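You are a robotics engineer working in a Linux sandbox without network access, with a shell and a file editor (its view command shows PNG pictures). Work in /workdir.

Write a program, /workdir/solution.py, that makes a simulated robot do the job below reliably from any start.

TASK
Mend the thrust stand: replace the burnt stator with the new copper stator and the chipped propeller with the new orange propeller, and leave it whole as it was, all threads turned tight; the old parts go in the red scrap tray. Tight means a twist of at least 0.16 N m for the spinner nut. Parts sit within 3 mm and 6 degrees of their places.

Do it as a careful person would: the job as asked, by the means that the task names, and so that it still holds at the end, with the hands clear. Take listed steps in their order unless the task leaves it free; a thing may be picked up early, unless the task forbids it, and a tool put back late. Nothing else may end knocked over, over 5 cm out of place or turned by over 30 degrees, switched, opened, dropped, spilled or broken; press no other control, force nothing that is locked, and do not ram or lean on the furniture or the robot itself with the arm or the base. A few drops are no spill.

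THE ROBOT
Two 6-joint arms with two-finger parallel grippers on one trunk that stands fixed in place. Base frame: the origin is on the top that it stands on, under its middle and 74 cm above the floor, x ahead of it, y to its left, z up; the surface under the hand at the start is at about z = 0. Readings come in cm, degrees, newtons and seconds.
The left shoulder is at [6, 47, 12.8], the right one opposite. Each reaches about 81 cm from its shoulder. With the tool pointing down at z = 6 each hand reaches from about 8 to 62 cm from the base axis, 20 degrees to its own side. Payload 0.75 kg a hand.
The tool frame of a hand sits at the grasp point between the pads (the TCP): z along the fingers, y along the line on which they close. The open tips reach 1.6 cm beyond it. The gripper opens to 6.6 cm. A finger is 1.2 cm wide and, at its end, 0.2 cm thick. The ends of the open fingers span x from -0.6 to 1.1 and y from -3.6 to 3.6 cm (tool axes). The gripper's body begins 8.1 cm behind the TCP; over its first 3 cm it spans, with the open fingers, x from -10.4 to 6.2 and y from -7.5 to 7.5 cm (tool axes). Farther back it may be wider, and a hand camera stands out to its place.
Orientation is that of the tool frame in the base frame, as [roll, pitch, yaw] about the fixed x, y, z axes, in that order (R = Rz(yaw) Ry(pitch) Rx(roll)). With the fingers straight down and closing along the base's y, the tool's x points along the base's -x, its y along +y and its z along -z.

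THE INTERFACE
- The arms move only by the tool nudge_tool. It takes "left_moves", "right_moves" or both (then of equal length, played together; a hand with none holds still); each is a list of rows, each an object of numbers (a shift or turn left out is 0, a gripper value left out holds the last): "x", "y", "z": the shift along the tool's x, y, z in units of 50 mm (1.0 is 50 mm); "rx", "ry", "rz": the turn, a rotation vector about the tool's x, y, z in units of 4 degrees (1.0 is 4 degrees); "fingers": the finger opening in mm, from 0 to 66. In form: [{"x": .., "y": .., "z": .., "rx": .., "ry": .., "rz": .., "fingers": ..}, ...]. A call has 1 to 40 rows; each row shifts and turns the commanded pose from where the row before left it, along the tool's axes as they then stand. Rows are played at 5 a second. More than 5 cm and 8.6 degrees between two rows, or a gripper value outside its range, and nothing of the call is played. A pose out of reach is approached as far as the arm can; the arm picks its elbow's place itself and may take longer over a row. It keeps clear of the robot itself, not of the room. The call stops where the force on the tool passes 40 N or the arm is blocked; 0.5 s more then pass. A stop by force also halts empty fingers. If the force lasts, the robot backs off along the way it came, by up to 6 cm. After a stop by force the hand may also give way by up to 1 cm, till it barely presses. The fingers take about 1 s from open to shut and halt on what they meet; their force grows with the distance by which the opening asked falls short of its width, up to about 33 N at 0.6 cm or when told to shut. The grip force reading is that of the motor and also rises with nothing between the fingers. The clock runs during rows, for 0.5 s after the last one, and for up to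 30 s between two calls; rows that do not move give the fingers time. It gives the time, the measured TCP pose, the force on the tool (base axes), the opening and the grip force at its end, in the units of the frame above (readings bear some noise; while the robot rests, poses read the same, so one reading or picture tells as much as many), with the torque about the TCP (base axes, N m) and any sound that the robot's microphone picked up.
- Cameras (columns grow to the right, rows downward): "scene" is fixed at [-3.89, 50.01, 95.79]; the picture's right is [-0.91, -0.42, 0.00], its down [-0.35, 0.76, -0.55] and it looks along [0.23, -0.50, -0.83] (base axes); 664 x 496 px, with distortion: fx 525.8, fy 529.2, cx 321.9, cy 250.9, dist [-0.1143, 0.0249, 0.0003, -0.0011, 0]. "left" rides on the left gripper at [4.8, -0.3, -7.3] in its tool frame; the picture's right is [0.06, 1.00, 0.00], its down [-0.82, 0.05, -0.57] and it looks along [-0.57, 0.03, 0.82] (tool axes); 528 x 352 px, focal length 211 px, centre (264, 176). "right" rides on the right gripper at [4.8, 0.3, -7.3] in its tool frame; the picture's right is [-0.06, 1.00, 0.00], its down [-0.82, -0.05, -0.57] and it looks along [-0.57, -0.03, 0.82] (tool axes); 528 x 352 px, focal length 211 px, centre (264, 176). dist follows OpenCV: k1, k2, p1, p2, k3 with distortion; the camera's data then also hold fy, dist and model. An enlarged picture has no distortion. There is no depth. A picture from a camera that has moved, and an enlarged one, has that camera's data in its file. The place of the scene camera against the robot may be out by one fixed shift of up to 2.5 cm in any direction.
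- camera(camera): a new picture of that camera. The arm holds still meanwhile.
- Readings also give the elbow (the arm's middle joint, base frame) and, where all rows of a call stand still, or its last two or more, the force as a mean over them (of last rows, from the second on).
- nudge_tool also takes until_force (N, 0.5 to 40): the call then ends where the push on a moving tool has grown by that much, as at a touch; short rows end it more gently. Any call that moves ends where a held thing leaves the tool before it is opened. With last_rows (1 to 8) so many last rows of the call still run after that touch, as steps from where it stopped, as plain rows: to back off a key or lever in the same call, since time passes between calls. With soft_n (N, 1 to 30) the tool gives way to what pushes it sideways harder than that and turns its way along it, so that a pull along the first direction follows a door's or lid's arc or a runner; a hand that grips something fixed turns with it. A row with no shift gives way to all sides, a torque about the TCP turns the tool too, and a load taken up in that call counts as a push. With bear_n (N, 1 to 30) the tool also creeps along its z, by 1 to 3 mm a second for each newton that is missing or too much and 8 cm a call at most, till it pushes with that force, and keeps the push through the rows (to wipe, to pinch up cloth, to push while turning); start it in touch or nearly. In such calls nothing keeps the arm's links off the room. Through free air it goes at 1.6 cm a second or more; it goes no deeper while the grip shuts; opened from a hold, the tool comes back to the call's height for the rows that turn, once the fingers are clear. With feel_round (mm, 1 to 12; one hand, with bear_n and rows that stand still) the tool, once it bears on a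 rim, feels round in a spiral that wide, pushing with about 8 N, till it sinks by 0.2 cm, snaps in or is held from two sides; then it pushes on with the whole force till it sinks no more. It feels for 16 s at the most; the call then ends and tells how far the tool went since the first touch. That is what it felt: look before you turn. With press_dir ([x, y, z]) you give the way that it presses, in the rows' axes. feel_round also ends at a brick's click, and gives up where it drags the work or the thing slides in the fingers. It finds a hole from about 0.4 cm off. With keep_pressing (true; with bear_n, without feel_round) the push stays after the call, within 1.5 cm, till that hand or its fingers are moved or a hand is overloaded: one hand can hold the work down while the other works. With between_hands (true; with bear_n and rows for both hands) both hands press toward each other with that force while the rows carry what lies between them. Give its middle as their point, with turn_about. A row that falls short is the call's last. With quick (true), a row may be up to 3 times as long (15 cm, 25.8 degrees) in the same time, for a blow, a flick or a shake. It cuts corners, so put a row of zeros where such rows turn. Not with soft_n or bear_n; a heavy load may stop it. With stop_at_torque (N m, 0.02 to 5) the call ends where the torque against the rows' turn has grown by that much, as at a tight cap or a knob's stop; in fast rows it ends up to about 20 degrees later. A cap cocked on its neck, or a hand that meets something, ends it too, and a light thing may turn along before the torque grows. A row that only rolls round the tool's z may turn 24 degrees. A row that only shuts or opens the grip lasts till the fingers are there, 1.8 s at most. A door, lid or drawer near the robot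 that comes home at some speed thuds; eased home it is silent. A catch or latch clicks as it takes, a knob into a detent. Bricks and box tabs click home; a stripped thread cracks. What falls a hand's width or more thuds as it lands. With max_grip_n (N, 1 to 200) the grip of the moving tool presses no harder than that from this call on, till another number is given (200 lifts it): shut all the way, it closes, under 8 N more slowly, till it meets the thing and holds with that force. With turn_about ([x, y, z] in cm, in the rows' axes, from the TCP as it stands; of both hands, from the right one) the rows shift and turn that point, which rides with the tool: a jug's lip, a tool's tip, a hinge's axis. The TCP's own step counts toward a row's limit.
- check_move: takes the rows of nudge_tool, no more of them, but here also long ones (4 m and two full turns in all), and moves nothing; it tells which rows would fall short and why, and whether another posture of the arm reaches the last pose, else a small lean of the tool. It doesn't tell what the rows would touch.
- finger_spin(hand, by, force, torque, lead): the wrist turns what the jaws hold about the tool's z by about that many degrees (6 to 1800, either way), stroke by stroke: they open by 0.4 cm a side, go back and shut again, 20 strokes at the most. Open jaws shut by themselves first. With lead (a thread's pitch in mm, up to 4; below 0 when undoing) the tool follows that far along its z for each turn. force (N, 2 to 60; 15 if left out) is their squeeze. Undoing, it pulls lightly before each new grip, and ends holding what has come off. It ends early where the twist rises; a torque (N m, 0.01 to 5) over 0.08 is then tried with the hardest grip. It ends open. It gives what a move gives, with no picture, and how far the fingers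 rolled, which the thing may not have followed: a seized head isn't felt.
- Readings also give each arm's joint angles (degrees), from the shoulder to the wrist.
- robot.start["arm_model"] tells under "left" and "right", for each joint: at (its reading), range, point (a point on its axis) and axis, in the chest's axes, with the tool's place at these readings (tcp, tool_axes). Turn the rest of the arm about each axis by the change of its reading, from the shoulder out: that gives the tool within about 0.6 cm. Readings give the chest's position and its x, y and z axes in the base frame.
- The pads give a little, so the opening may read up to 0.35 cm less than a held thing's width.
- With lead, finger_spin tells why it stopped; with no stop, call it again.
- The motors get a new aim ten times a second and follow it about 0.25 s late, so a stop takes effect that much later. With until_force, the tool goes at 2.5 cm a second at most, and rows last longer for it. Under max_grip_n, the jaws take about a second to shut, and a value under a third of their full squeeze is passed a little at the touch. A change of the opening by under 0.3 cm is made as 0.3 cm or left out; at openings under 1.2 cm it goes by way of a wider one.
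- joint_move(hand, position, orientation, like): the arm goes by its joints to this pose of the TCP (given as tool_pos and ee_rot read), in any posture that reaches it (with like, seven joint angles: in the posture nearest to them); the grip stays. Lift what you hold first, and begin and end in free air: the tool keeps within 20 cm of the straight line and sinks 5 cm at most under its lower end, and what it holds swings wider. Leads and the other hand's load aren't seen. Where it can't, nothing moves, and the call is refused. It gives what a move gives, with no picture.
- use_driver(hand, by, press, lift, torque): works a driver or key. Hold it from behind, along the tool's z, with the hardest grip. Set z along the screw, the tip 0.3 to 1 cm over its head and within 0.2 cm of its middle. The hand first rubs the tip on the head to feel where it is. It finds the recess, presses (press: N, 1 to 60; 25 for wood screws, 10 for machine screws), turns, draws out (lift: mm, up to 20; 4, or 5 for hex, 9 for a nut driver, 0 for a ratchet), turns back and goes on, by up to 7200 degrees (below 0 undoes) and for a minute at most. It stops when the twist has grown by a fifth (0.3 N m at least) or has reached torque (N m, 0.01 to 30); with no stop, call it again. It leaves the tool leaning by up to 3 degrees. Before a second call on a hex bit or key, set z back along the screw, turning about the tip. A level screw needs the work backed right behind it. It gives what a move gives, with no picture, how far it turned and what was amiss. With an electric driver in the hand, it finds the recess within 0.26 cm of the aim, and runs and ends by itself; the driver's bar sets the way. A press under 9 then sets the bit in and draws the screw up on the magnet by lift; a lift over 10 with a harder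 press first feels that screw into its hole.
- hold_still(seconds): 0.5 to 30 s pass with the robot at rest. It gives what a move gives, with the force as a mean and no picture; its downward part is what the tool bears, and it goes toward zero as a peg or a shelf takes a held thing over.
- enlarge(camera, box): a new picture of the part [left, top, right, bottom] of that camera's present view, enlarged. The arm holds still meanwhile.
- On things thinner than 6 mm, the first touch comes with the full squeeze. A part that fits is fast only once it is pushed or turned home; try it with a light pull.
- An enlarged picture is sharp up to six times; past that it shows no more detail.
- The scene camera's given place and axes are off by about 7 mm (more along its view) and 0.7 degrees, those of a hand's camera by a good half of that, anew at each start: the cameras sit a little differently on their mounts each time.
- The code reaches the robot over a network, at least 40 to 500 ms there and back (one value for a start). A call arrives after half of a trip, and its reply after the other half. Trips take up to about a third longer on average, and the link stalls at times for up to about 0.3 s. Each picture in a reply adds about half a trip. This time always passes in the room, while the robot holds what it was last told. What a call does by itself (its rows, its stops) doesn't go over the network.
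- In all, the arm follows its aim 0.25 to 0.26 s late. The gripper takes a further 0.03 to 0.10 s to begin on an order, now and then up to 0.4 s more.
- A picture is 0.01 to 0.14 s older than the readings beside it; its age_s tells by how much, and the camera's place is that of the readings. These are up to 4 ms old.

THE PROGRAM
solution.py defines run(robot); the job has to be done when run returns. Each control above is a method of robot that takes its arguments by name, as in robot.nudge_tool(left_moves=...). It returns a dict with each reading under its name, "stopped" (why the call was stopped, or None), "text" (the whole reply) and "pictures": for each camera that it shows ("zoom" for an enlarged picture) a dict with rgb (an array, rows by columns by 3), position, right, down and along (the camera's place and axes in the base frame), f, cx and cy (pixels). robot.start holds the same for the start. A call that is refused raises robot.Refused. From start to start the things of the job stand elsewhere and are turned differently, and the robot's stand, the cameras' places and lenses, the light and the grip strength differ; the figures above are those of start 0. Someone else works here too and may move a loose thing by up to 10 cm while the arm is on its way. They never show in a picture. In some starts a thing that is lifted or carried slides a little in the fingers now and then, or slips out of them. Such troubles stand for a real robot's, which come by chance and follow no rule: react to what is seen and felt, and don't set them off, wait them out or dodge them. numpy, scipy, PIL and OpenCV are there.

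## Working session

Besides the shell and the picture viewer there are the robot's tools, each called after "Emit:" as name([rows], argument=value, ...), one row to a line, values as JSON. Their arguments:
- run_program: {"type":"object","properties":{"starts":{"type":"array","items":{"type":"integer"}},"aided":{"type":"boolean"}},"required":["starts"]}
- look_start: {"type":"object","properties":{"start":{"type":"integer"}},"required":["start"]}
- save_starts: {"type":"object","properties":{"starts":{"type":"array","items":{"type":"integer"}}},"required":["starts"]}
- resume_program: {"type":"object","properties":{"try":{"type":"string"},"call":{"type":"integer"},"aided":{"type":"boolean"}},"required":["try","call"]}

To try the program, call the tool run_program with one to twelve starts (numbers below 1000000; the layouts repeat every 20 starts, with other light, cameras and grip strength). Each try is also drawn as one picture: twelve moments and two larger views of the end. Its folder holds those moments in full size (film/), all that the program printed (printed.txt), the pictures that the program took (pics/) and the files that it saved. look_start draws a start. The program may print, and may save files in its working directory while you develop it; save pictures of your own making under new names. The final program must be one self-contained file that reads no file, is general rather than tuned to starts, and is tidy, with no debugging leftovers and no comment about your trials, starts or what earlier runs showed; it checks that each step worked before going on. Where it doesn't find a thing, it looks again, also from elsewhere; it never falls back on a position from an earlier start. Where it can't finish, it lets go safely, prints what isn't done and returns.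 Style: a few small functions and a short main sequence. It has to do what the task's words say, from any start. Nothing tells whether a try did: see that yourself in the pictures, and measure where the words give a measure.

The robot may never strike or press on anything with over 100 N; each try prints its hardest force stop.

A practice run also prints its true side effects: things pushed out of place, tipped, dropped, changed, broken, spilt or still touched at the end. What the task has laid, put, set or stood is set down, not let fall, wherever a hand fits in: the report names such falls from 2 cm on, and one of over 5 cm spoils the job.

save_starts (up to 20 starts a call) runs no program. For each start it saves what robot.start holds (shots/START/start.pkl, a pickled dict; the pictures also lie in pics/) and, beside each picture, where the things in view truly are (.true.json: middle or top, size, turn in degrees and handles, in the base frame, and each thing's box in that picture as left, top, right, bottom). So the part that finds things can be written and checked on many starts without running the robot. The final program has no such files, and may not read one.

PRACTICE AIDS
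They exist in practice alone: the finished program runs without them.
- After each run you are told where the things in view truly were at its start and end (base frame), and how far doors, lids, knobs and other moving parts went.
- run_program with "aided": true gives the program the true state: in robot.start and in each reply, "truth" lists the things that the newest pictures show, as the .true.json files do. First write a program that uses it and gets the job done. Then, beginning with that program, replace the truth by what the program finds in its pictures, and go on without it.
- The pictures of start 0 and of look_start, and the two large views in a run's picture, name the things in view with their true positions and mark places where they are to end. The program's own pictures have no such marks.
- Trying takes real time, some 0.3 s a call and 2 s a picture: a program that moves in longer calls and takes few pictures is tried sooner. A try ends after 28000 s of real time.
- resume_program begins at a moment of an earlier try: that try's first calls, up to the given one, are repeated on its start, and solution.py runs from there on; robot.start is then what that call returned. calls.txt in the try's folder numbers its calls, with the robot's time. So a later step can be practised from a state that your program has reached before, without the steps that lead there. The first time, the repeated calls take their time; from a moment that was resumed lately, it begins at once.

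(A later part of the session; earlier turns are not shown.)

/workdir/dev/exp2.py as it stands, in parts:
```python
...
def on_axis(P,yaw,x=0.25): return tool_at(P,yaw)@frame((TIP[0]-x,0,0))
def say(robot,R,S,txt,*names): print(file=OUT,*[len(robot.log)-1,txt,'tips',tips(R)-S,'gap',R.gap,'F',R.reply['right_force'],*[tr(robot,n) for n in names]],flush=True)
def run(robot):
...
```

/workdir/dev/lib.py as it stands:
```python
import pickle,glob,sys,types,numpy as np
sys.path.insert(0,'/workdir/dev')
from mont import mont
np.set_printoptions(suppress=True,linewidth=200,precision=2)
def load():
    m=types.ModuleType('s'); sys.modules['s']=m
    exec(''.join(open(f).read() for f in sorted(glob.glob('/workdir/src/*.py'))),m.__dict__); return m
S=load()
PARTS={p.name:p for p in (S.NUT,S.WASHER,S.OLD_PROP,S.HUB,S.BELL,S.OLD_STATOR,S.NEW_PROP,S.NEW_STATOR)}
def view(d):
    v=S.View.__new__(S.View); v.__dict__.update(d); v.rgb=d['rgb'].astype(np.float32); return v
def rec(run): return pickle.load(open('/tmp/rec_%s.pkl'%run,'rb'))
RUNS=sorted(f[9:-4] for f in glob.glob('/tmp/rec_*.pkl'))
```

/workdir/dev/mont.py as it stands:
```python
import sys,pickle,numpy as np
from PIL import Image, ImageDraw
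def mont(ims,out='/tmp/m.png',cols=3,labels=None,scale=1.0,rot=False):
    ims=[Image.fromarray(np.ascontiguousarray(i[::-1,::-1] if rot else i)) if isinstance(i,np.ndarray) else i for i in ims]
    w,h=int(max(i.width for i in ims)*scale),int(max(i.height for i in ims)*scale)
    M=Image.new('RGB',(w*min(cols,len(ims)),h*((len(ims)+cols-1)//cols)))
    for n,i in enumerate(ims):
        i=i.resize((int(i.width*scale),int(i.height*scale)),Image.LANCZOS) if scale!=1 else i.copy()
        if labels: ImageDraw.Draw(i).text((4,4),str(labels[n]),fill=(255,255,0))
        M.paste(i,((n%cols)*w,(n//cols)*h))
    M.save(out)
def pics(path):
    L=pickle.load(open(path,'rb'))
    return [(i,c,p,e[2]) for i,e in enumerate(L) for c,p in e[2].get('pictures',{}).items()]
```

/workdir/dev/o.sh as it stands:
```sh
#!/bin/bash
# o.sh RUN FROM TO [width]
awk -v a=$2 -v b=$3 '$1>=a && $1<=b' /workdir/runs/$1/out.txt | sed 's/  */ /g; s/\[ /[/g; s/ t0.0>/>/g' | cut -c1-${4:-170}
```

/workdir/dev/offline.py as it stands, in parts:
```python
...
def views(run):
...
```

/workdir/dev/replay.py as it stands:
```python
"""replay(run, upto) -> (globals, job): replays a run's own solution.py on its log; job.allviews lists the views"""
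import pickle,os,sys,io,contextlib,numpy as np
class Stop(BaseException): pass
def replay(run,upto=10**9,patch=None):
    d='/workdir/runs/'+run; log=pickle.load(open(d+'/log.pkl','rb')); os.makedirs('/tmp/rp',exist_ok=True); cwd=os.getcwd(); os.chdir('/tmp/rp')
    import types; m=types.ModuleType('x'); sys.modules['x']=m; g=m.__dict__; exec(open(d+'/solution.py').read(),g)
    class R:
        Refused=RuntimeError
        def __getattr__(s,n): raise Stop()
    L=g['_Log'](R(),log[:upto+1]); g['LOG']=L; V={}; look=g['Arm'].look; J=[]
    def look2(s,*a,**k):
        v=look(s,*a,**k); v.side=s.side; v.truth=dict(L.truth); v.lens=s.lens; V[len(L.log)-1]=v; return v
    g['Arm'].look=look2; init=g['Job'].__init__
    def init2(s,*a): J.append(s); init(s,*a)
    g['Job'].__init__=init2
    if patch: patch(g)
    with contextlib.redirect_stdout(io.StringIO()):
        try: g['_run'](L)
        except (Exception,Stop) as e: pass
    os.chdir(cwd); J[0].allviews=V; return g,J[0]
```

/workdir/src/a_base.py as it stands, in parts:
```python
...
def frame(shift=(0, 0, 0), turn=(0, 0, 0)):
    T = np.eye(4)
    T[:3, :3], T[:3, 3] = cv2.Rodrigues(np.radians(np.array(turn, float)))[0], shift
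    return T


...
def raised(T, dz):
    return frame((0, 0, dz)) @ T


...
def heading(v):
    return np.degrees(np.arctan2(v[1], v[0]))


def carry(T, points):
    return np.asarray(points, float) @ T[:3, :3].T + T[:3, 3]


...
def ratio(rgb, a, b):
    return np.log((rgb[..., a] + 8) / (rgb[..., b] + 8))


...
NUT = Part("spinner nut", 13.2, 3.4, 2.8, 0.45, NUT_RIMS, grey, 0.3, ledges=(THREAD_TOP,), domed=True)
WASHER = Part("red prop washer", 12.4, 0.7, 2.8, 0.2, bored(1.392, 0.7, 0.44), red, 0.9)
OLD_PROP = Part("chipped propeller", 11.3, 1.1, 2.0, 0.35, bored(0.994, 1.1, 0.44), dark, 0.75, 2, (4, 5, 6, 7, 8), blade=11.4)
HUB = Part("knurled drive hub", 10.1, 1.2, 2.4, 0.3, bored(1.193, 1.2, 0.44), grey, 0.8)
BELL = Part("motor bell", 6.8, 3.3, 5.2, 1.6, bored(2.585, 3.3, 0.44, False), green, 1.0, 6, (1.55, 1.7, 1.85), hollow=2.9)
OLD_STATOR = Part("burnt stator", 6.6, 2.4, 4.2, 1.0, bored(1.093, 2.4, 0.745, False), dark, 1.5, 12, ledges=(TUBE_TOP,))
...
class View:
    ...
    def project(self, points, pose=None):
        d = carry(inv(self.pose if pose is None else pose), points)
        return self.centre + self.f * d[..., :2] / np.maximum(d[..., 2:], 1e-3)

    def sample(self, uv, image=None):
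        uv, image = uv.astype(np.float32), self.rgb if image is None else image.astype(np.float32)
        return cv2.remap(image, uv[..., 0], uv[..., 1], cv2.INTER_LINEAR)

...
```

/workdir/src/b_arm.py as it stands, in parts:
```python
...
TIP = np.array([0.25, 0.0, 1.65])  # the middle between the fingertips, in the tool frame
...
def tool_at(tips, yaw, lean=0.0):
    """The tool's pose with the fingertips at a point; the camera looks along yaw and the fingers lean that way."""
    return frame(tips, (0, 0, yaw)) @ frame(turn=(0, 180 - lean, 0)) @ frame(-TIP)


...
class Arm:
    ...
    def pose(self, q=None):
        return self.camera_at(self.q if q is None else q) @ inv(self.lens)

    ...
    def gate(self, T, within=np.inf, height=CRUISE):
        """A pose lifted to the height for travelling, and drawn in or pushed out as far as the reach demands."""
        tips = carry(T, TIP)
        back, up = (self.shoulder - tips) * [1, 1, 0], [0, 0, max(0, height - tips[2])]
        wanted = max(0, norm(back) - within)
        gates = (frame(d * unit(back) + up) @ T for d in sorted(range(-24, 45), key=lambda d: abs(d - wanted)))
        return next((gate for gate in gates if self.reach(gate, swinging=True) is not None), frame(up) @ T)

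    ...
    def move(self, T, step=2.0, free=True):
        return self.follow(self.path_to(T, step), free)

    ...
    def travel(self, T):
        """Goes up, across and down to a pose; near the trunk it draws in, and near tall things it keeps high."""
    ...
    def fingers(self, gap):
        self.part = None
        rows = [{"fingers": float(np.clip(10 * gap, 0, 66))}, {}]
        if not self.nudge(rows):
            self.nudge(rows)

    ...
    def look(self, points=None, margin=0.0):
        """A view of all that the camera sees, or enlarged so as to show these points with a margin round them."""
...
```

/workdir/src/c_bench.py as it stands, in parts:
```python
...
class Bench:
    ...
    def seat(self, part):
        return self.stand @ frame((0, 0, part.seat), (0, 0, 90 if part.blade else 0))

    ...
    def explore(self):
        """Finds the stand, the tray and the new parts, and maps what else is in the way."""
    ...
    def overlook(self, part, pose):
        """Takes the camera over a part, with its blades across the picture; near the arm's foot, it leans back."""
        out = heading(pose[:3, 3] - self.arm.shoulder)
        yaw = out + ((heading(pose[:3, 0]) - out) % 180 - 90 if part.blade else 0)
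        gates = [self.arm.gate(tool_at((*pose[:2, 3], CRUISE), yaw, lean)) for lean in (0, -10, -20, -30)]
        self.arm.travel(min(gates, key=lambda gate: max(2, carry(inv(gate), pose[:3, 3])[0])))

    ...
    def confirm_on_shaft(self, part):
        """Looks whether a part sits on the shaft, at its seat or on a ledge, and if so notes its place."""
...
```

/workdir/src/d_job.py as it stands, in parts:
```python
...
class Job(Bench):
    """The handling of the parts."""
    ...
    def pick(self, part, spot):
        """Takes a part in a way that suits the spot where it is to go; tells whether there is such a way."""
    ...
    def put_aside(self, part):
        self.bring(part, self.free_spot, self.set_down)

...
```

```bash
cd /workdir; grep -n -m1 'does not lie' runs/020_start142/out.txt; n=$(grep -m1 'does not lie' runs/020_start142/out.txt | awk '{print $1}'); dev/o.sh 020_start142 $((n-22)) $((n+45)) 200; python3 - $n <<'E'
import sys; sys.path.insert(0,'/workdir/dev')
from mont import *
n=int(sys.argv[1])
P=[p for p in pics('/workdir/runs/020_start142/log.pkl') if n-8<=p[0]<=n+14]
mont([p[2]['rgb'] for p in P],labels=[p[0] for p in P],cols=4,scale=0.6)
E
```

```text
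91: 216      ! set_down Lost('the chipped propeller does not lie where it was put')
 195 inspect red prop washer <[13.50 23.00 0.00] 120.0> 1.200 -> <[13.59 23.13 -0.09] 120.0> score 0.77 truth [14.50 23.10 0.05] yaw 96.0 tilt 0
 195 set_down -> True 
 195 > scrap chipped propeller t=
 195 plan chipped propeller <[26.50 29.00 0.40] 90.0> (left, right) -> (left, <[-0.25 0.00 2.00] 180.0>) 
 200 sight_shaft chipped propeller -> True score 0.49 d [0.00 -0.01 -0.04]
 202 settle <[24.06 1.84 13.26] -90.0> -> None miss [0.00 0.05 -0.05] tilt 0.4 F [4.7, -11.3, 1.2]
 203 shut_on chipped propeller -> None at <[24.05 2.16 11.57] -89.8 t0.4> gap 1.89 F [2.5, -6.6, 0.1] M -0.01
 205 inspect chipped propeller <[24.02 2.28 14.93] 90.3 t0.3> 0.700 0.900 3.000 -> <[24.05 2.21 14.98] 90.3 t0.7> score 0.62 truth [25.00 2.10 15.05] yaw -87.0 tilt 0
 205 > set_down tray_spot t=
 208 still_free <[26.50 29.00 0.40] 90.0> -> True 
 211 inspect chipped propeller <[26.46 28.97 4.43] 89.9 t0.3> 0.700 0.900 3.000 -> <[26.45 29.01 4.36] 89.9 t0.3> score 0.70 truth [27.50 28.90 4.55] yaw -88.0 tilt 1
 213 settle <[26.49 28.84 2.38] -90.0 t0.7> 0.200 0.500 -> None miss [0.01 0.04 -0.09] tilt 0.4 F [0.5, -0.9, 3.4]
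 216 inspect chipped propeller <[26.50 29.00 0.40] 90.0> 1.200 -> None score 0.68 truth [27.50 29.00 0.45] yaw -88.0 tilt 0
 216 ! set_down Lost('the chipped propeller does not lie where it was put')
 216 > find_again chipped propeller t=
 226 > find chipped propeller (view, view, view) t=
 226 sightings chipped propeller (view, view, view) <[26.45 29.26 0.00] 0.0> -> [12] 
 230 inspect chipped propeller <[26.50 29.00 0.00] -88.0> 1.600 -> <[26.55 29.14 0.29] -87.6> score 0.63 truth [27.50 29.00 0.45] yaw -88.0 tilt 0
 230 plan chipped propeller <[26.50 29.00 0.40] 90.0> (left, right) -> (left, <[0.25 0.00 2.00] -0.0>) 
 235 inspect chipped propeller <[26.55 29.14 0.29] -87.6> 1.200 -> <[26.52 29.05 0.18] -65.2> score 0.69 truth [27.50 29.00 0.45] yaw -88.0 tilt 0
 240 inspect chipped propeller <[26.52 29.05 0.18] -65.2> 0.500 -> <[26.56 29.04 0.20] -125.1> score 0.72 truth [27.50 29.00 0.45] yaw -88.0 tilt 0
 247 settle <[26.42 28.84 2.20] -125.1> -> None miss [-0.00 -0.02 0.03] tilt 0.2 F [2.7, -3.1, -2.5]
 248 shut_on chipped propeller -> None at <[26.59 29.00 0.67] -125.3 t0.4> gap 1.79 F [2.9, -3.5, -0.2] M 0.01
 250 inspect chipped propeller <[26.52 29.08 2.25] -124.9 t0.1> 0.700 0.900 3.000 -> <[26.56 29.09 2.24] -124.9 t0.3> score 0.65 truth [27.60 29.00 2.35] yaw -99.0 tilt 0
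 250 > set_down tray_spot t=
 254 still_free <[26.50 29.00 0.40] 90.0> -> True 
 257 inspect chipped propeller <[26.61 28.82 4.61] 90.1 t0.2> 0.700 0.900 3.000 -> <[26.60 28.83 4.50] 90.1 t0.7> score 0.60 truth [27.60 28.70 4.75] yaw 116.0 tilt 0
 259 settle <[26.52 29.33 2.51] 89.9 t0.8> 0.200 0.500 -> None miss [-0.05 -0.04 -0.04] tilt 0.4 F [1.7, -1.3, 4.0]
```

View /tmp/m.png

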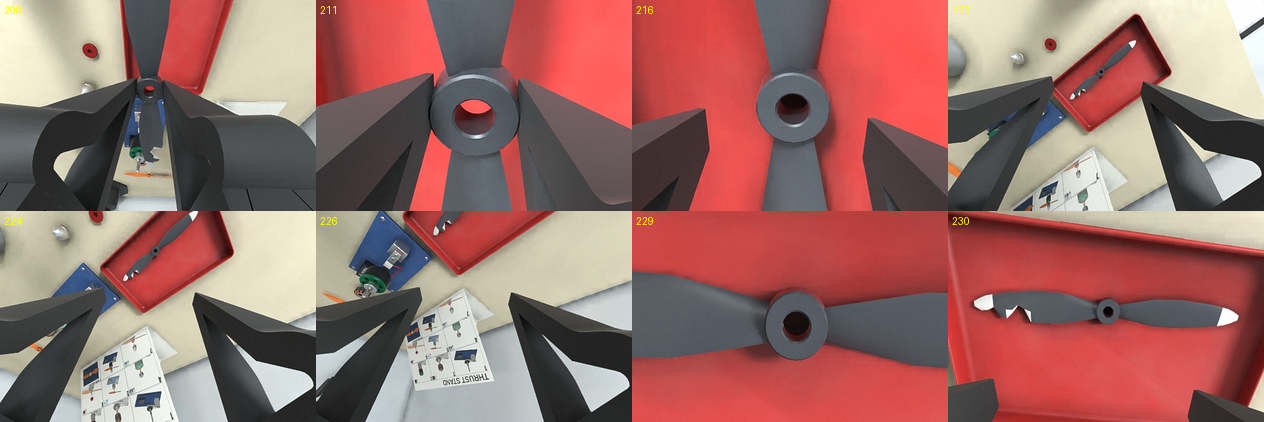

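```bash
cd /workdir; cat dev/collect.py; ls /tmp/rec_* | wc -l; df -h /tmp | tail -1
```

```text
"""collect.py RUN...: replays and stores all views (uint8) and recognise calls in /tmp/rec_RUN.pkl"""
import sys,pickle,numpy as np
sys.path.insert(0,'/workdir/dev')
from replay import replay
for run in sys.argv[1:]:
    REC=[]
    def patch(g):
        V=g['View']; rec=V.recognise
        def r2(s,part,pose,span,depth=0.7,tilt=0.0):
            loc=V.locate; box=[]
            def l2(s,*a,**k):
                r=loc(s,*a,**k); box.append(r); return r
            V.locate=l2
            try: out=rec(s,part,pose,span,depth,tilt)
            finally: V.locate=loc
            REC.append(dict(call=len(g['LOG'].log)-1,part=part.name,guess=pose,span=span,depth=depth,tilt=tilt,pose=box[0][0],score=box[0][1],ok=out is not None,truth=g['LOG'].truth.get(part.name)))
            return out
        V.recognise=r2
    g,J=replay(run,patch=patch)
    views={k:dict(rgb=v.rgb.astype(np.uint8),f=v.f,centre=v.centre,pose=v.pose,q=v.q,side=v.side,truth=v.truth,lens=v.lens) for k,v in J.allviews.items()}
    pickle.dump(dict(rec=REC,views=views,stand=J.stand,tray=J.tray,blocked=J.blocked),open('/tmp/rec_%s.pkl'%run,'wb'))
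    print(run,len(REC),len(views),flush=True)
14
/dev/vda        252G  9.6G   72G  12% /
```

```bash
cd /workdir; sed -i 's/def r2(s,part,pose,span,depth=0.7,tilt=0.0):/def r2(s,part,pose,span,depth=0.7,tilt=0.0,*more):/; s/out=rec(s,part,pose,span,depth,tilt)/out=rec(s,part,pose,span,depth,tilt,*more)/' dev/collect.py; rm -f /tmp/rec_019* /tmp/rec_017*; time (ls runs | grep -E '^0(19|20)' | xargs -P 2 -n1 env OMP_NUM_THREADS=1 python3 dev/collect.py 2>&1 | tr '\n' ' ')
```

```text
Still running in the background as job /tmp/bash_jobs.1000/8413f7f70cc2 (pid 7196).
```

```bash
cd /workdir; cat dev/build.sh; cat > dev/drop.py <<'E'


# ---- dev: emulated drops over the shaft ----
def run(robot):
    job = Job(robot); job.explore(); rng = np.random.default_rng(int(abs(robot.start['left_tool_pos'][0] * 1000 + robot.start['right_force'][0] * 77)))
    out = []
    for part in (NUT, WASHER, OLD_PROP, HUB, BELL, OLD_STATOR):
        try:
            job.pick(part, job.free_spot); arm = job.arm
            d, h = rng.uniform(0.3, 2.5) * rng.choice([-1, 1]), rng.uniform(0, 1.5)
            arm.move(raised(arm.pose() @ frame((0, d, 0)), h), 1.0)
            arm.fingers(6.6); *tips, _ = carry(arm.pose(), TIP); views = []
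            job.overlook(part, job.seat(part)); views.append(arm.look()); on = job.confirm_on_shaft(part)
            for lean in (-18, 0, 18):
                arm.travel(arm.gate(tool_at((*tips, 26), heading(tips - arm.shoulder[:2]), lean))); views.append(arm.look())
            t = LOG.truth.get(part.name); shift = job.stand[:2, 3]
            print('DROP', part.name, 'd %.1f h %.1f' % (d, h), 'on', on, np.array(t['centre']) - [*shift, 0], 'tilt', t['tilt'])
            out.append(dict(part=part.name, truth=t, stand=job.stand, views=[dict(rgb=v.rgb.astype(np.uint8), q=v.q, pose=v.pose, f=v.f, centre=v.centre) for v in views]))
            if on: job.put_aside(part)
            else: job.places[part] = frame((*t['centre'][:2], 0))
            if part is BELL and t['centre'][2] > 9 and not on: break
        except Failed as e:
            print('fail', part.name, e)
    import pickle; pickle.dump(out, open('drops.pkl', 'wb'))
E
```

```text
#!/bin/bash
cd /workdir; cat "$@" dev/wrap.py > solution.py
```

```bash
cd /workdir; cat > /tmp/t9.py <<'E'
import sys; sys.path.insert(0,'/workdir/dev')
from lib import *
R={}
for run in RUNS:
    d=rec(run)
    for r in d['rec']:
        if r['score']<0.42: continue
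        v=view(d['views'][r['call']] if r['call'] in d['views'] else d['views'][r['call']-1]); p=PARTS[r['part']]
        a=np.radians(np.arange(360)); pts=S.carry(r['pose'],np.c_[p.face*np.cos(a),p.face*np.sin(a),p.height-0.05+0*a])[None]
        c=v.sample(v.project(pts))[0]; m=np.median(c,0)
        R.setdefault(p.name,[]).append((p.colour(c).mean(),m.max(),S.ratio(m,0,1),S.ratio(m,1,2),r['score'],run,r['call']))
for n,v in R.items():
    A=np.array([x[:5] for x in v],float); print(n,len(v)); print(np.percentile(A,[0,2,50,98,100],axis=0).T); print([(round(float(x[0]),2),x[5],x[6]) for x in sorted(v)[:4]])
E
python3 /tmp/t9.py
```

```text
new copper stator 216
[[  0.     0.6    0.8    0.95   0.97]
 [ 29.48  39.71  62.64 130.94 156.71]
 [  0.01   0.33   0.55   0.68   0.71]
 [ -0.03   0.17   0.38   0.54   0.61]
 [  0.42   0.43   0.62   0.74   0.76]]
[(0.0, '016_start104', 402), (0.0, '016_start104', 506), (0.0, '016_start104', 548), (0.07, '016_start104', 500)]
new orange propeller 196
[[  0.     0.     1.     1.     1.  ]
 [ 76.03  90.39 149.23 233.56 254.37]
 [  0.28   0.29   0.61   0.68   0.7 ]
 [  0.14   0.15   0.74   0.87   0.89]
 [  0.42   0.44   0.61   0.71   0.73]]
[(0.0, '019_start113', 530), (0.0, '019_start113', 526), (0.0, '019_start113', 531), (0.0, '019_start113', 525)]
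spinner nut 777
[[  1.     1.     1.     1.     1.  ]
 [ 87.49  95.69 140.59 191.2  215.02]
 [ -0.06  -0.05   0.01   0.07   0.09]
 [ -0.06  -0.05   0.02   0.1    0.13]
 [  0.43   0.46   0.6    0.67   0.69]]
[(1.0, '020_start143', 559), (1.0, '020_start114', 595), (1.0, '020_start141', 126), (1.0, '020_start141', 110)]
red prop washer 260
[[  0.86   0.89   1.     1.     1.  ]
 [ 53.28  58.26 103.4  182.39 198.03]
 [  1.17   1.2    1.3    1.43   1.45]
 [ -0.05  -0.03   0.05   0.15   0.16]
 [  0.5    0.55   0.74   0.83   0.84]]
[(0.86, '016_start107', 492), (0.86, '020_start142', 548), (0.86, '016_start110', 427), (0.87, '019_start125', 440)]
chipped propeller 108
[[  0.04   0.43   1.     1.     1.  ]
 [ 25.14  29.56  65.53 110.79 113.75]
 [ -0.07  -0.07  -0.02   0.04   0.05]
 [ -0.11  -0.1   -0.03   0.05   0.07]
 [  0.52   0.53   0.63   0.7    0.72]]
[(0.04, '020_start142', 216), (0.35, '020_start142', 239), (0.42, '020_start142', 257), (0.49, '020_start147', 206)]
knurled drive hub 250
[[  0.99   1.     1.     1.     1.  ]
 [ 52.2   60.09 101.28 173.03 209.13]
 [ -0.06  -0.05   0.     0.06   0.07]
 [ -0.07  -0.06   0.01   0.09   0.1 ]
 [  0.42   0.43   0.62   0.68   0.69]]
[(0.99, '019_start121', 470), (0.99, '019_start114', 457), (1.0, '019_start114', 254), (1.0, '019_start114', 443)]
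motor bell 286
[[  0.81   0.83   1.     1.     1.  ]
 [ 35.96  43.6   64.86 133.22 165.69]
 [ -1.36  -1.34  -1.23  -1.05  -0.89]
 [  0.25   0.26   0.33   0.41   0.42]
 [  0.52   0.59   0.74   0.82   0.83]]
[(0.81, '019_start121', 444), (0.81, '019_start128', 396), (0.82, '019_start113', 465), (0.82, '020_start133', 435)]
burnt stator 100
[[ 0.74  0.77  0.95  1.    1.  ]
 [16.4  18.86 35.87 70.26 80.17]
 [ 0.05  0.1   0.18  0.25  0.26]
 [-0.01  0.01  0.09  0.17  0.19]
 [ 0.5   0.52  0.69  0.78  0.81]]
[(0.74, '019_start127', 275), (0.75, '020_start140', 334), (0.77, '016_start110', 267), (0.79, '016_start110', 275)]
```

```bash
cd /workdir && ls && wc -l src/*.py && cat src/a_base.py
```

```text
__pycache__
dev
out.txt
pics
runs
shots
solution.py
src
start0
  337 src/a_base.py
  298 src/b_arm.py
  329 src/c_bench.py
  279 src/d_job.py
 1243 total
"""Mends the thrust stand: takes its stack apart, swaps stator and propeller, and builds it up again.

Lengths are in cm and angles in degrees. A pose is a 4 x 4 matrix; that of a part lies in the middle of its foot.
"""
from collections import Counter
from contextlib import suppress
from dataclasses import dataclass, replace
from functools import cached_property
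from itertools import islice, product
from typing import Callable

import cv2
import numpy as np
from numpy.linalg import inv, norm
from scipy.optimize import least_squares, minimize
from scipy.spatial.distance import cdist


class Failed(Exception):
    """A step cannot be done."""


class Lost(Failed):
    """A part is not where it should be."""


class Stuck(Failed):
    """A hand does not get to where it should go."""


# ---------------------------------------------------------------- geometry

def frame(shift=(0, 0, 0), turn=(0, 0, 0)):
    T = np.eye(4)
    T[:3, :3], T[:3, 3] = cv2.Rodrigues(np.radians(np.array(turn, float)))[0], shift
    return T


def turned(yaw):
    return frame(turn=(0, 0, yaw))


def raised(T, dz):
    return frame((0, 0, dz)) @ T


def turn_of(T):
    return np.degrees(cv2.Rodrigues(np.ascontiguousarray(T[:3, :3]))[0].ravel())


def heading(v):
    return np.degrees(np.arctan2(v[1], v[0]))


def carry(T, points):
    return np.asarray(points, float) @ T[:3, :3].T + T[:3, 3]


def unit(v):
    return v / (norm(v, axis=-1, keepdims=True) + 1e-9)


def apart(A, B):
    """Distance between two poses as seen from above."""
    return norm(A[:2, 3] - B[:2, 3])


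def angle_between(A, B):
    return norm(turn_of(A @ inv(B)))


def pose_of(position, *axes):
    u, _, vt = np.linalg.svd(np.transpose(axes))
    T = frame(position)
    T[:3, :3] = u @ vt
    return T


# ---------------------------------------------------------------- colours

def ratio(rgb, a, b):
    return np.log((rgb[..., a] + 8) / (rgb[..., b] + 8))


def blue(rgb):
    return (ratio(rgb, 2, 0) > 0.45) & (ratio(rgb, 2, 1) > 0.15)


def green(rgb):
    return (ratio(rgb, 1, 0) > 0.4) & (ratio(rgb, 1, 2) > 0.05)


def red(rgb):
    return (ratio(rgb, 0, 1) > 0.55) & (ratio(rgb, 1, 2) < 0.3)


def orange(rgb):
    return (ratio(rgb, 0, 1) > 0.25) & (ratio(rgb, 1, 2) > 0.35)


def copper(rgb):
    return (ratio(rgb, 0, 1) > 0.27) & (ratio(rgb, 1, 2) > 0.18)


def grey(rgb):
    return (abs(ratio(rgb, 0, 1)) < 0.3) & (abs(ratio(rgb, 1, 2)) < 0.35)


def dark(rgb):
    return grey(rgb) & (rgb.max(-1) < 110)


def patches(mask, least):
    """The connected patches of a mask that have at least so many pixels."""
    _, labels, stats, _ = cv2.connectedComponentsWithStats(mask.astype(np.uint8), connectivity=4)
    return mask & (stats[labels, cv2.CC_STAT_AREA] >= least)


def bare(rgb):
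    """The pixels of a picture that show the empty table: wide, even patches of the yellowest beige in it."""
    smooth = cv2.GaussianBlur(np.log(rgb + 12), (0, 0), 1.0)
    even = np.hypot(*np.gradient(smooth, axis=(0, 1))).max(-1) < 0.025
    tint, light = cv2.blur(np.dstack([ratio(rgb, 0, 1), ratio(rgb, 1, 2)]), (5, 5)), rgb.max(-1)
    beige = even & grey(rgb) & (light > 80) & (tint.sum(-1) > 0.05)
    if beige.sum() < 1000:
        return np.zeros_like(beige)
    beige &= abs(tint.sum(-1) - np.percentile(tint[beige].sum(-1), 80)) < 0.06
    alike = (norm(tint - np.median(tint[beige], axis=0), axis=-1) < 0.1) & (light > 0.5 * np.median(light[beige]))
    return patches(even & alike, 400)


# ---------------------------------------------------------------- shapes

ALL, NEAR, FAR = (-180, 180), (-70, 70), (110, 250)  # arcs of a rim, counted from the side that faces the camera
PLATE = np.array([6.5, 10.5, 0.7])  # half width, half length and height of the stand's plate
TRAY, TRAY_FLOOR = np.array([8.5, 14.0, 3.0]), 0.4  # the same for the scrap tray, and the height of its floor
SHAFT_TOP = 14.2
SHAFT_RIMS = [(0.29, SHAFT_TOP, ALL), (0.4, 14.0, ALL)]
TUBE_TOP, THREAD_TOP, PITCH = 9.5, 14.0, 0.125


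def joined(curves):
    return [np.vstack(c) for c in zip(*curves)]


def segment(a, b, n):
    a, b = np.array(a, float), np.array(b, float)
    return np.linspace(a, b, n + 2)[1:-1], np.tile(b - a, (n, 1))


def rim_outline(rims, eye):
    """Points and tangents of rims (radius, height, arc) round the z axis, for a camera at eye."""
    curves = []
    for r, z, (first, last) in rims:
        a = np.radians(heading(eye) + np.linspace(first, last, int((last - first) / 15 * (1 + r)), endpoint=False))
        curves.append((np.c_[r * np.cos(a), r * np.sin(a), z + 0 * a], np.c_[-np.sin(a), np.cos(a), 0 * a]))
    return joined(curves)


def dome_outline(eye):
    """The far contour of the spinner nut's dome."""
    t = np.sin(np.linspace(0, 1.5, 300))
    r, z = 1.327 * (1 - t ** 1.9) ** 0.6, 1.39 + 2.01 * t
    a = np.radians(np.linspace(95, 265, 48))
    facing = np.gradient(z) * (norm(eye[:2]) * np.cos(a)[:, None] - r) - np.gradient(r) * (eye[2] - z)
    k, a = (facing > 0).argmax(1), a + np.radians(heading(eye))
    points = np.c_[r[k] * np.cos(a), r[k] * np.sin(a), z[k]]
    return points, np.gradient(points, axis=0)


def plate_outline(eye):
    corners = PLATE * [(1, 1, 1), (-1, 1, 1), (-1, -1, 1), (1, -1, 1), (1, 1, 1)]
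    sides = []
    for a, b in zip(corners, corners[1:]):
        drop = [0, 0, PLATE[2] * (np.cross(b - a, eye - a)[2] < 0)]
        sides.append(segment(a - drop, b - drop, 50))
    return joined(sides)


def finger_outline(gap):
    corners = np.array([(1.09, 0.84, 0.18), (0.79, 0.18, 1.68), (0.79, 0, 1.68), (-0.19, 0, 1.65), (-1.11, 0.25, -0.85)])
    curves = []
    for s in (-1, 1):
        p = (corners + [0, gap / 2, 0]) * [1, s, 1]
        curves += [segment(*(p[i], p[i + 1])[::s], 12) for i in (0, 2, 3)]
    return joined(curves)


def bored(radius, height, bore, foot=True):
    """The rims of a chamfered disc with a hole."""
    rims = [(radius, height - 0.06, ALL), (radius - 0.06, height, NEAR), (bore, height - 0.06, ALL), (bore + 0.06, height, FAR)]
    return rims + [(radius, 0.06, NEAR)] * foot


@dataclass(eq=False)
class Part:
    name: str
    seat: float  # height of its foot on the stand
    height: float
    width: float  # where the fingers take it
    grip: float  # height of the fingertips over its foot
    rims: list
    colour: Callable
    face: float  # a radius at which its top shows that colour
    fold: int = 0  # how often its looks repeat in a turn; 0 if it is plain
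    marks: tuple = ()  # the radii at which that shows
    blade: float = 0.0  # how far it reaches along its x
    hollow: float = 0.0  # how far over its foot the hole for the shaft begins
    ledges: tuple = ()  # other heights at which its foot may come to rest on the shaft
    domed: bool = False

    def outline(self, eye):
        return joined([rim_outline(self.rims, eye)] + ([dome_outline(eye)] if self.domed else []))

    @property
    def half(self):
        """Half its extent along its x and y."""
        return np.array([max(self.blade, self.width / 2), self.width / 2])

    def spine(self, pose):
        """Points along the part as it lies at a pose."""
        return carry(pose, [(x, 0, self.height) for x in np.linspace(-self.blade, self.blade, int(self.blade) * 2 + 1)])


NUT_RIMS = [(1.395, 1.37, (-80, 80)), (1.327, 1.39, (-80, 80)), (1.39, 0.05, NEAR)]
NUT = Part("spinner nut", 13.2, 3.4, 2.8, 0.45, NUT_RIMS, grey, 0.3, ledges=(THREAD_TOP,), domed=True)
WASHER = Part("red prop washer", 12.4, 0.7, 2.8, 0.2, bored(1.392, 0.7, 0.44), red, 0.9)
OLD_PROP = Part("chipped propeller", 11.3, 1.1, 2.0, 0.35, bored(0.994, 1.1, 0.44), dark, 0.75, 2, (4, 5, 6, 7, 8), blade=11.4)
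HUB = Part("knurled drive hub", 10.1, 1.2, 2.4, 0.3, bored(1.193, 1.2, 0.44), grey, 0.8)
BELL = Part("motor bell", 6.8, 3.3, 5.2, 1.6, bored(2.585, 3.3, 0.44, False), green, 1.0, 6, (1.55, 1.7, 1.85), hollow=2.9)
OLD_STATOR = Part("burnt stator", 6.6, 2.4, 4.2, 1.0, bored(1.093, 2.4, 0.745, False), dark, 1.5, 12, ledges=(TUBE_TOP,))
NEW_PROP = replace(OLD_PROP, name="new orange propeller", colour=orange)
NEW_STATOR = replace(OLD_STATOR, name="new copper stator", colour=copper, marks=(1.4, 1.55, 1.7))


# ---------------------------------------------------------------- pictures

class View:
    """A picture of a hand camera, with the joint angles and the camera's pose at which it was taken."""

    def __init__(self, picture, q, pose):
        self.rgb, self.q, self.pose = picture["rgb"].astype(np.float32), q, pose
        self.f, self.centre = picture["f"], np.array([picture["cx"], picture["cy"]]) - 0.5

    @cached_property
    def table(self):
        return bare(self.rgb)

    def project(self, points, pose=None):
        d = carry(inv(self.pose if pose is None else pose), points)
        return self.centre + self.f * d[..., :2] / np.maximum(d[..., 2:], 1e-3)

    def sample(self, uv, image=None):
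        uv, image = uv.astype(np.float32), self.rgb if image is None else image.astype(np.float32)
        return cv2.remap(image, uv[..., 0], uv[..., 1], cv2.INTER_LINEAR)

    def shows(self, mask, points):
        """Whether a mask over the picture is set at these points of the room (rows by columns by 3)."""
        return self.sample(self.project(points), mask) > 0.5

    def edges(self, points, tangents, reach, test, pose):
        """The strongest edges that pass a colour test across an outline: its points, their pixels and the normals."""
        uv = self.project(points, pose)
        t = unit(self.project(points + 0.01 * tangents, pose) - uv)
        normal = np.stack([-t[:, 1], t[:, 0]], 1)
        s = np.arange(-reach - 3, reach + 3.01, 0.5)
        across = uv[:, None] + normal[:, None] * s[:, None]
        line, within = self.sample(across), self.sample(across, np.ones(self.rgb.shape[:2])) > 0.99
        inner, outer = line[:, :-12], line[:, 12:]
        slope = ((line[:, 7:-5] - line[:, 5:-7]) * unit(outer - inner)).sum(-1)
        score = slope * (test(inner, outer) & within[:, :-12] & within[:, 12:])
        i, k = np.arange(len(uv)), np.clip(score.argmax(1), 1, score.shape[1] - 2)
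        a, b, c = slope[i, k - 1], slope[i, k], slope[i, k + 1]
        ok = (score[i, k] > 8) & (b >= a) & (b >= c)
        found = uv + normal * (s[k + 6] + 0.25 * (a - c) / np.minimum(a - 2 * b + c, -1e-6))[:, None]
        return points[ok], found[ok], normal[ok]

    def misfit(self, edges, pose):
        points, found, normal = edges
        return ((self.project(points, pose) - found) * normal).sum(1)

    def fit_camera(self, pose, outline, test, spread):
        """The camera's pose that lays an outline on the picture's edges, and those edges (None if too few fit)."""
        x = np.zeros(6)
        moved = lambda x: pose @ frame(x[:3], x[3:])
        for reach in (40, 25, 12, 6, 3, 2):
            edges = self.edges(*outline(moved(x)[:3, 3]), reach, test, moved(x))
            x = least_squares(lambda x: np.r_[self.misfit(edges, moved(x)), 0.5 * x / spread], x, loss="cauchy", f_scale=reach / 4).x
        fits = len(edges[0]) >= 45 and np.median(abs(self.misfit(edges, moved(x)))) < 0.5
        return moved(x), edges if fits else None

    def edge_field(self, sigma):
        """The edges' directions as doubled angles, each weighted by how much it stands out from its surroundings."""
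        gy, gx = np.gradient(cv2.GaussianBlur(self.rgb, (0, 0), sigma) * sigma, axis=(0, 1))
        xx, yy, xy = (gx * gx).sum(-1), (gy * gy).sum(-1), (gx * gy).sum(-1)
        around = xx + yy + 2 * cv2.GaussianBlur(xx + yy, (0, 0), 2 * sigma + 2) + 6
        return (1.6 * np.dstack([xx - yy, 2 * xy]) / around[..., None]).astype(np.float32)

    def agreement(self, field, curve, pose, shifts=np.zeros((1, 3))):
        """How well an outline at a pose follows the picture's edges, for each shift of it."""
        points = carry(pose, curve[0])
        t = unit(self.project(carry(pose, curve[0] + 0.01 * unit(curve[1]))) - self.project(points))
        expected = np.c_[t[:, 1] ** 2 - t[:, 0] ** 2, -2 * t[:, 0] * t[:, 1]]
        return (self.sample(self.project(points + shifts[:, None]), field) * expected).sum(-1).mean(1)

    def locate(self, outline, pose, span, depth=0.7, tilt=0.0):
        """The pose near a guess at which an outline fits best, and a score; tilt is how far it may well lean."""
        pixels = self.f / norm(pose[:3, 3] - self.pose[:3, 3])
        for step in (max(0.08, span / 20), 0.025):
            curve = outline(carry(inv(pose), self.pose[:3, 3]))
            middle = frame(curve[0].mean(0))
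            axes = np.array([pose[:3, 0], pose[:3, 1], 3 * unit((pose @ middle)[:3, 3] - self.pose[:3, 3])])
            field, across = self.edge_field(max(0.7, 0.45 * step * pixels)), np.arange(-span, span + 0.01, step)
            shifts = np.array(list(product(across, across, np.arange(-depth / 3, depth / 3 + 0.01, step)))) @ axes
            pose = frame(shifts[self.agreement(field, curve, pose, shifts).argmax()]) @ pose
            span, depth = 2 * step, min(depth, 0.45)
        moved = lambda x: frame(0.02 * x[:3] @ axes) @ pose @ middle @ frame(turn=(*x[3:] * tilt, 0)) @ inv(middle)
        cost = lambda x: 0.002 * x[3:] @ x[3:] - self.agreement(field, curve, moved(x))[0]
        best = minimize(cost, np.zeros(5), method="Nelder-Mead", options=dict(initial_simplex=np.eye(6, 5, -1), xatol=0.05))
        return moved(best.x), -best.fun

    def circles(self, colour, pose, radii, z):
        """Where circles round a pose show a colour: the share of the radii, for each degree."""
        a = np.radians(np.arange(360))
        points = np.array([np.c_[r * np.cos(a), r * np.sin(a), z + 0 * a] for r in radii])
        return self.shows(colour(self.rgb), carry(pose, points)).mean(0)

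    def twist(self, part, pose):
        """By how much a part is turned against a pose, as far as its looks tell."""
        share = self.circles(part.colour, pose, part.marks, part.height - (0.55 if part.blade else 0.05))
        return np.angle(share @ np.exp(1j * part.fold * np.radians(np.arange(360))), deg=True) / part.fold

    def recognise(self, part, pose, span, depth, tilt, least):
        """The pose of a part near a guess, or None unless its shape scores this at least and its colour bears it out."""
        pose, score = self.locate(part.outline, pose, span, depth, tilt)
        coloured = self.circles(part.colour, pose, [part.face], part.height - 0.05).mean()
        return pose if score > least and coloured > 0.25 else None
```

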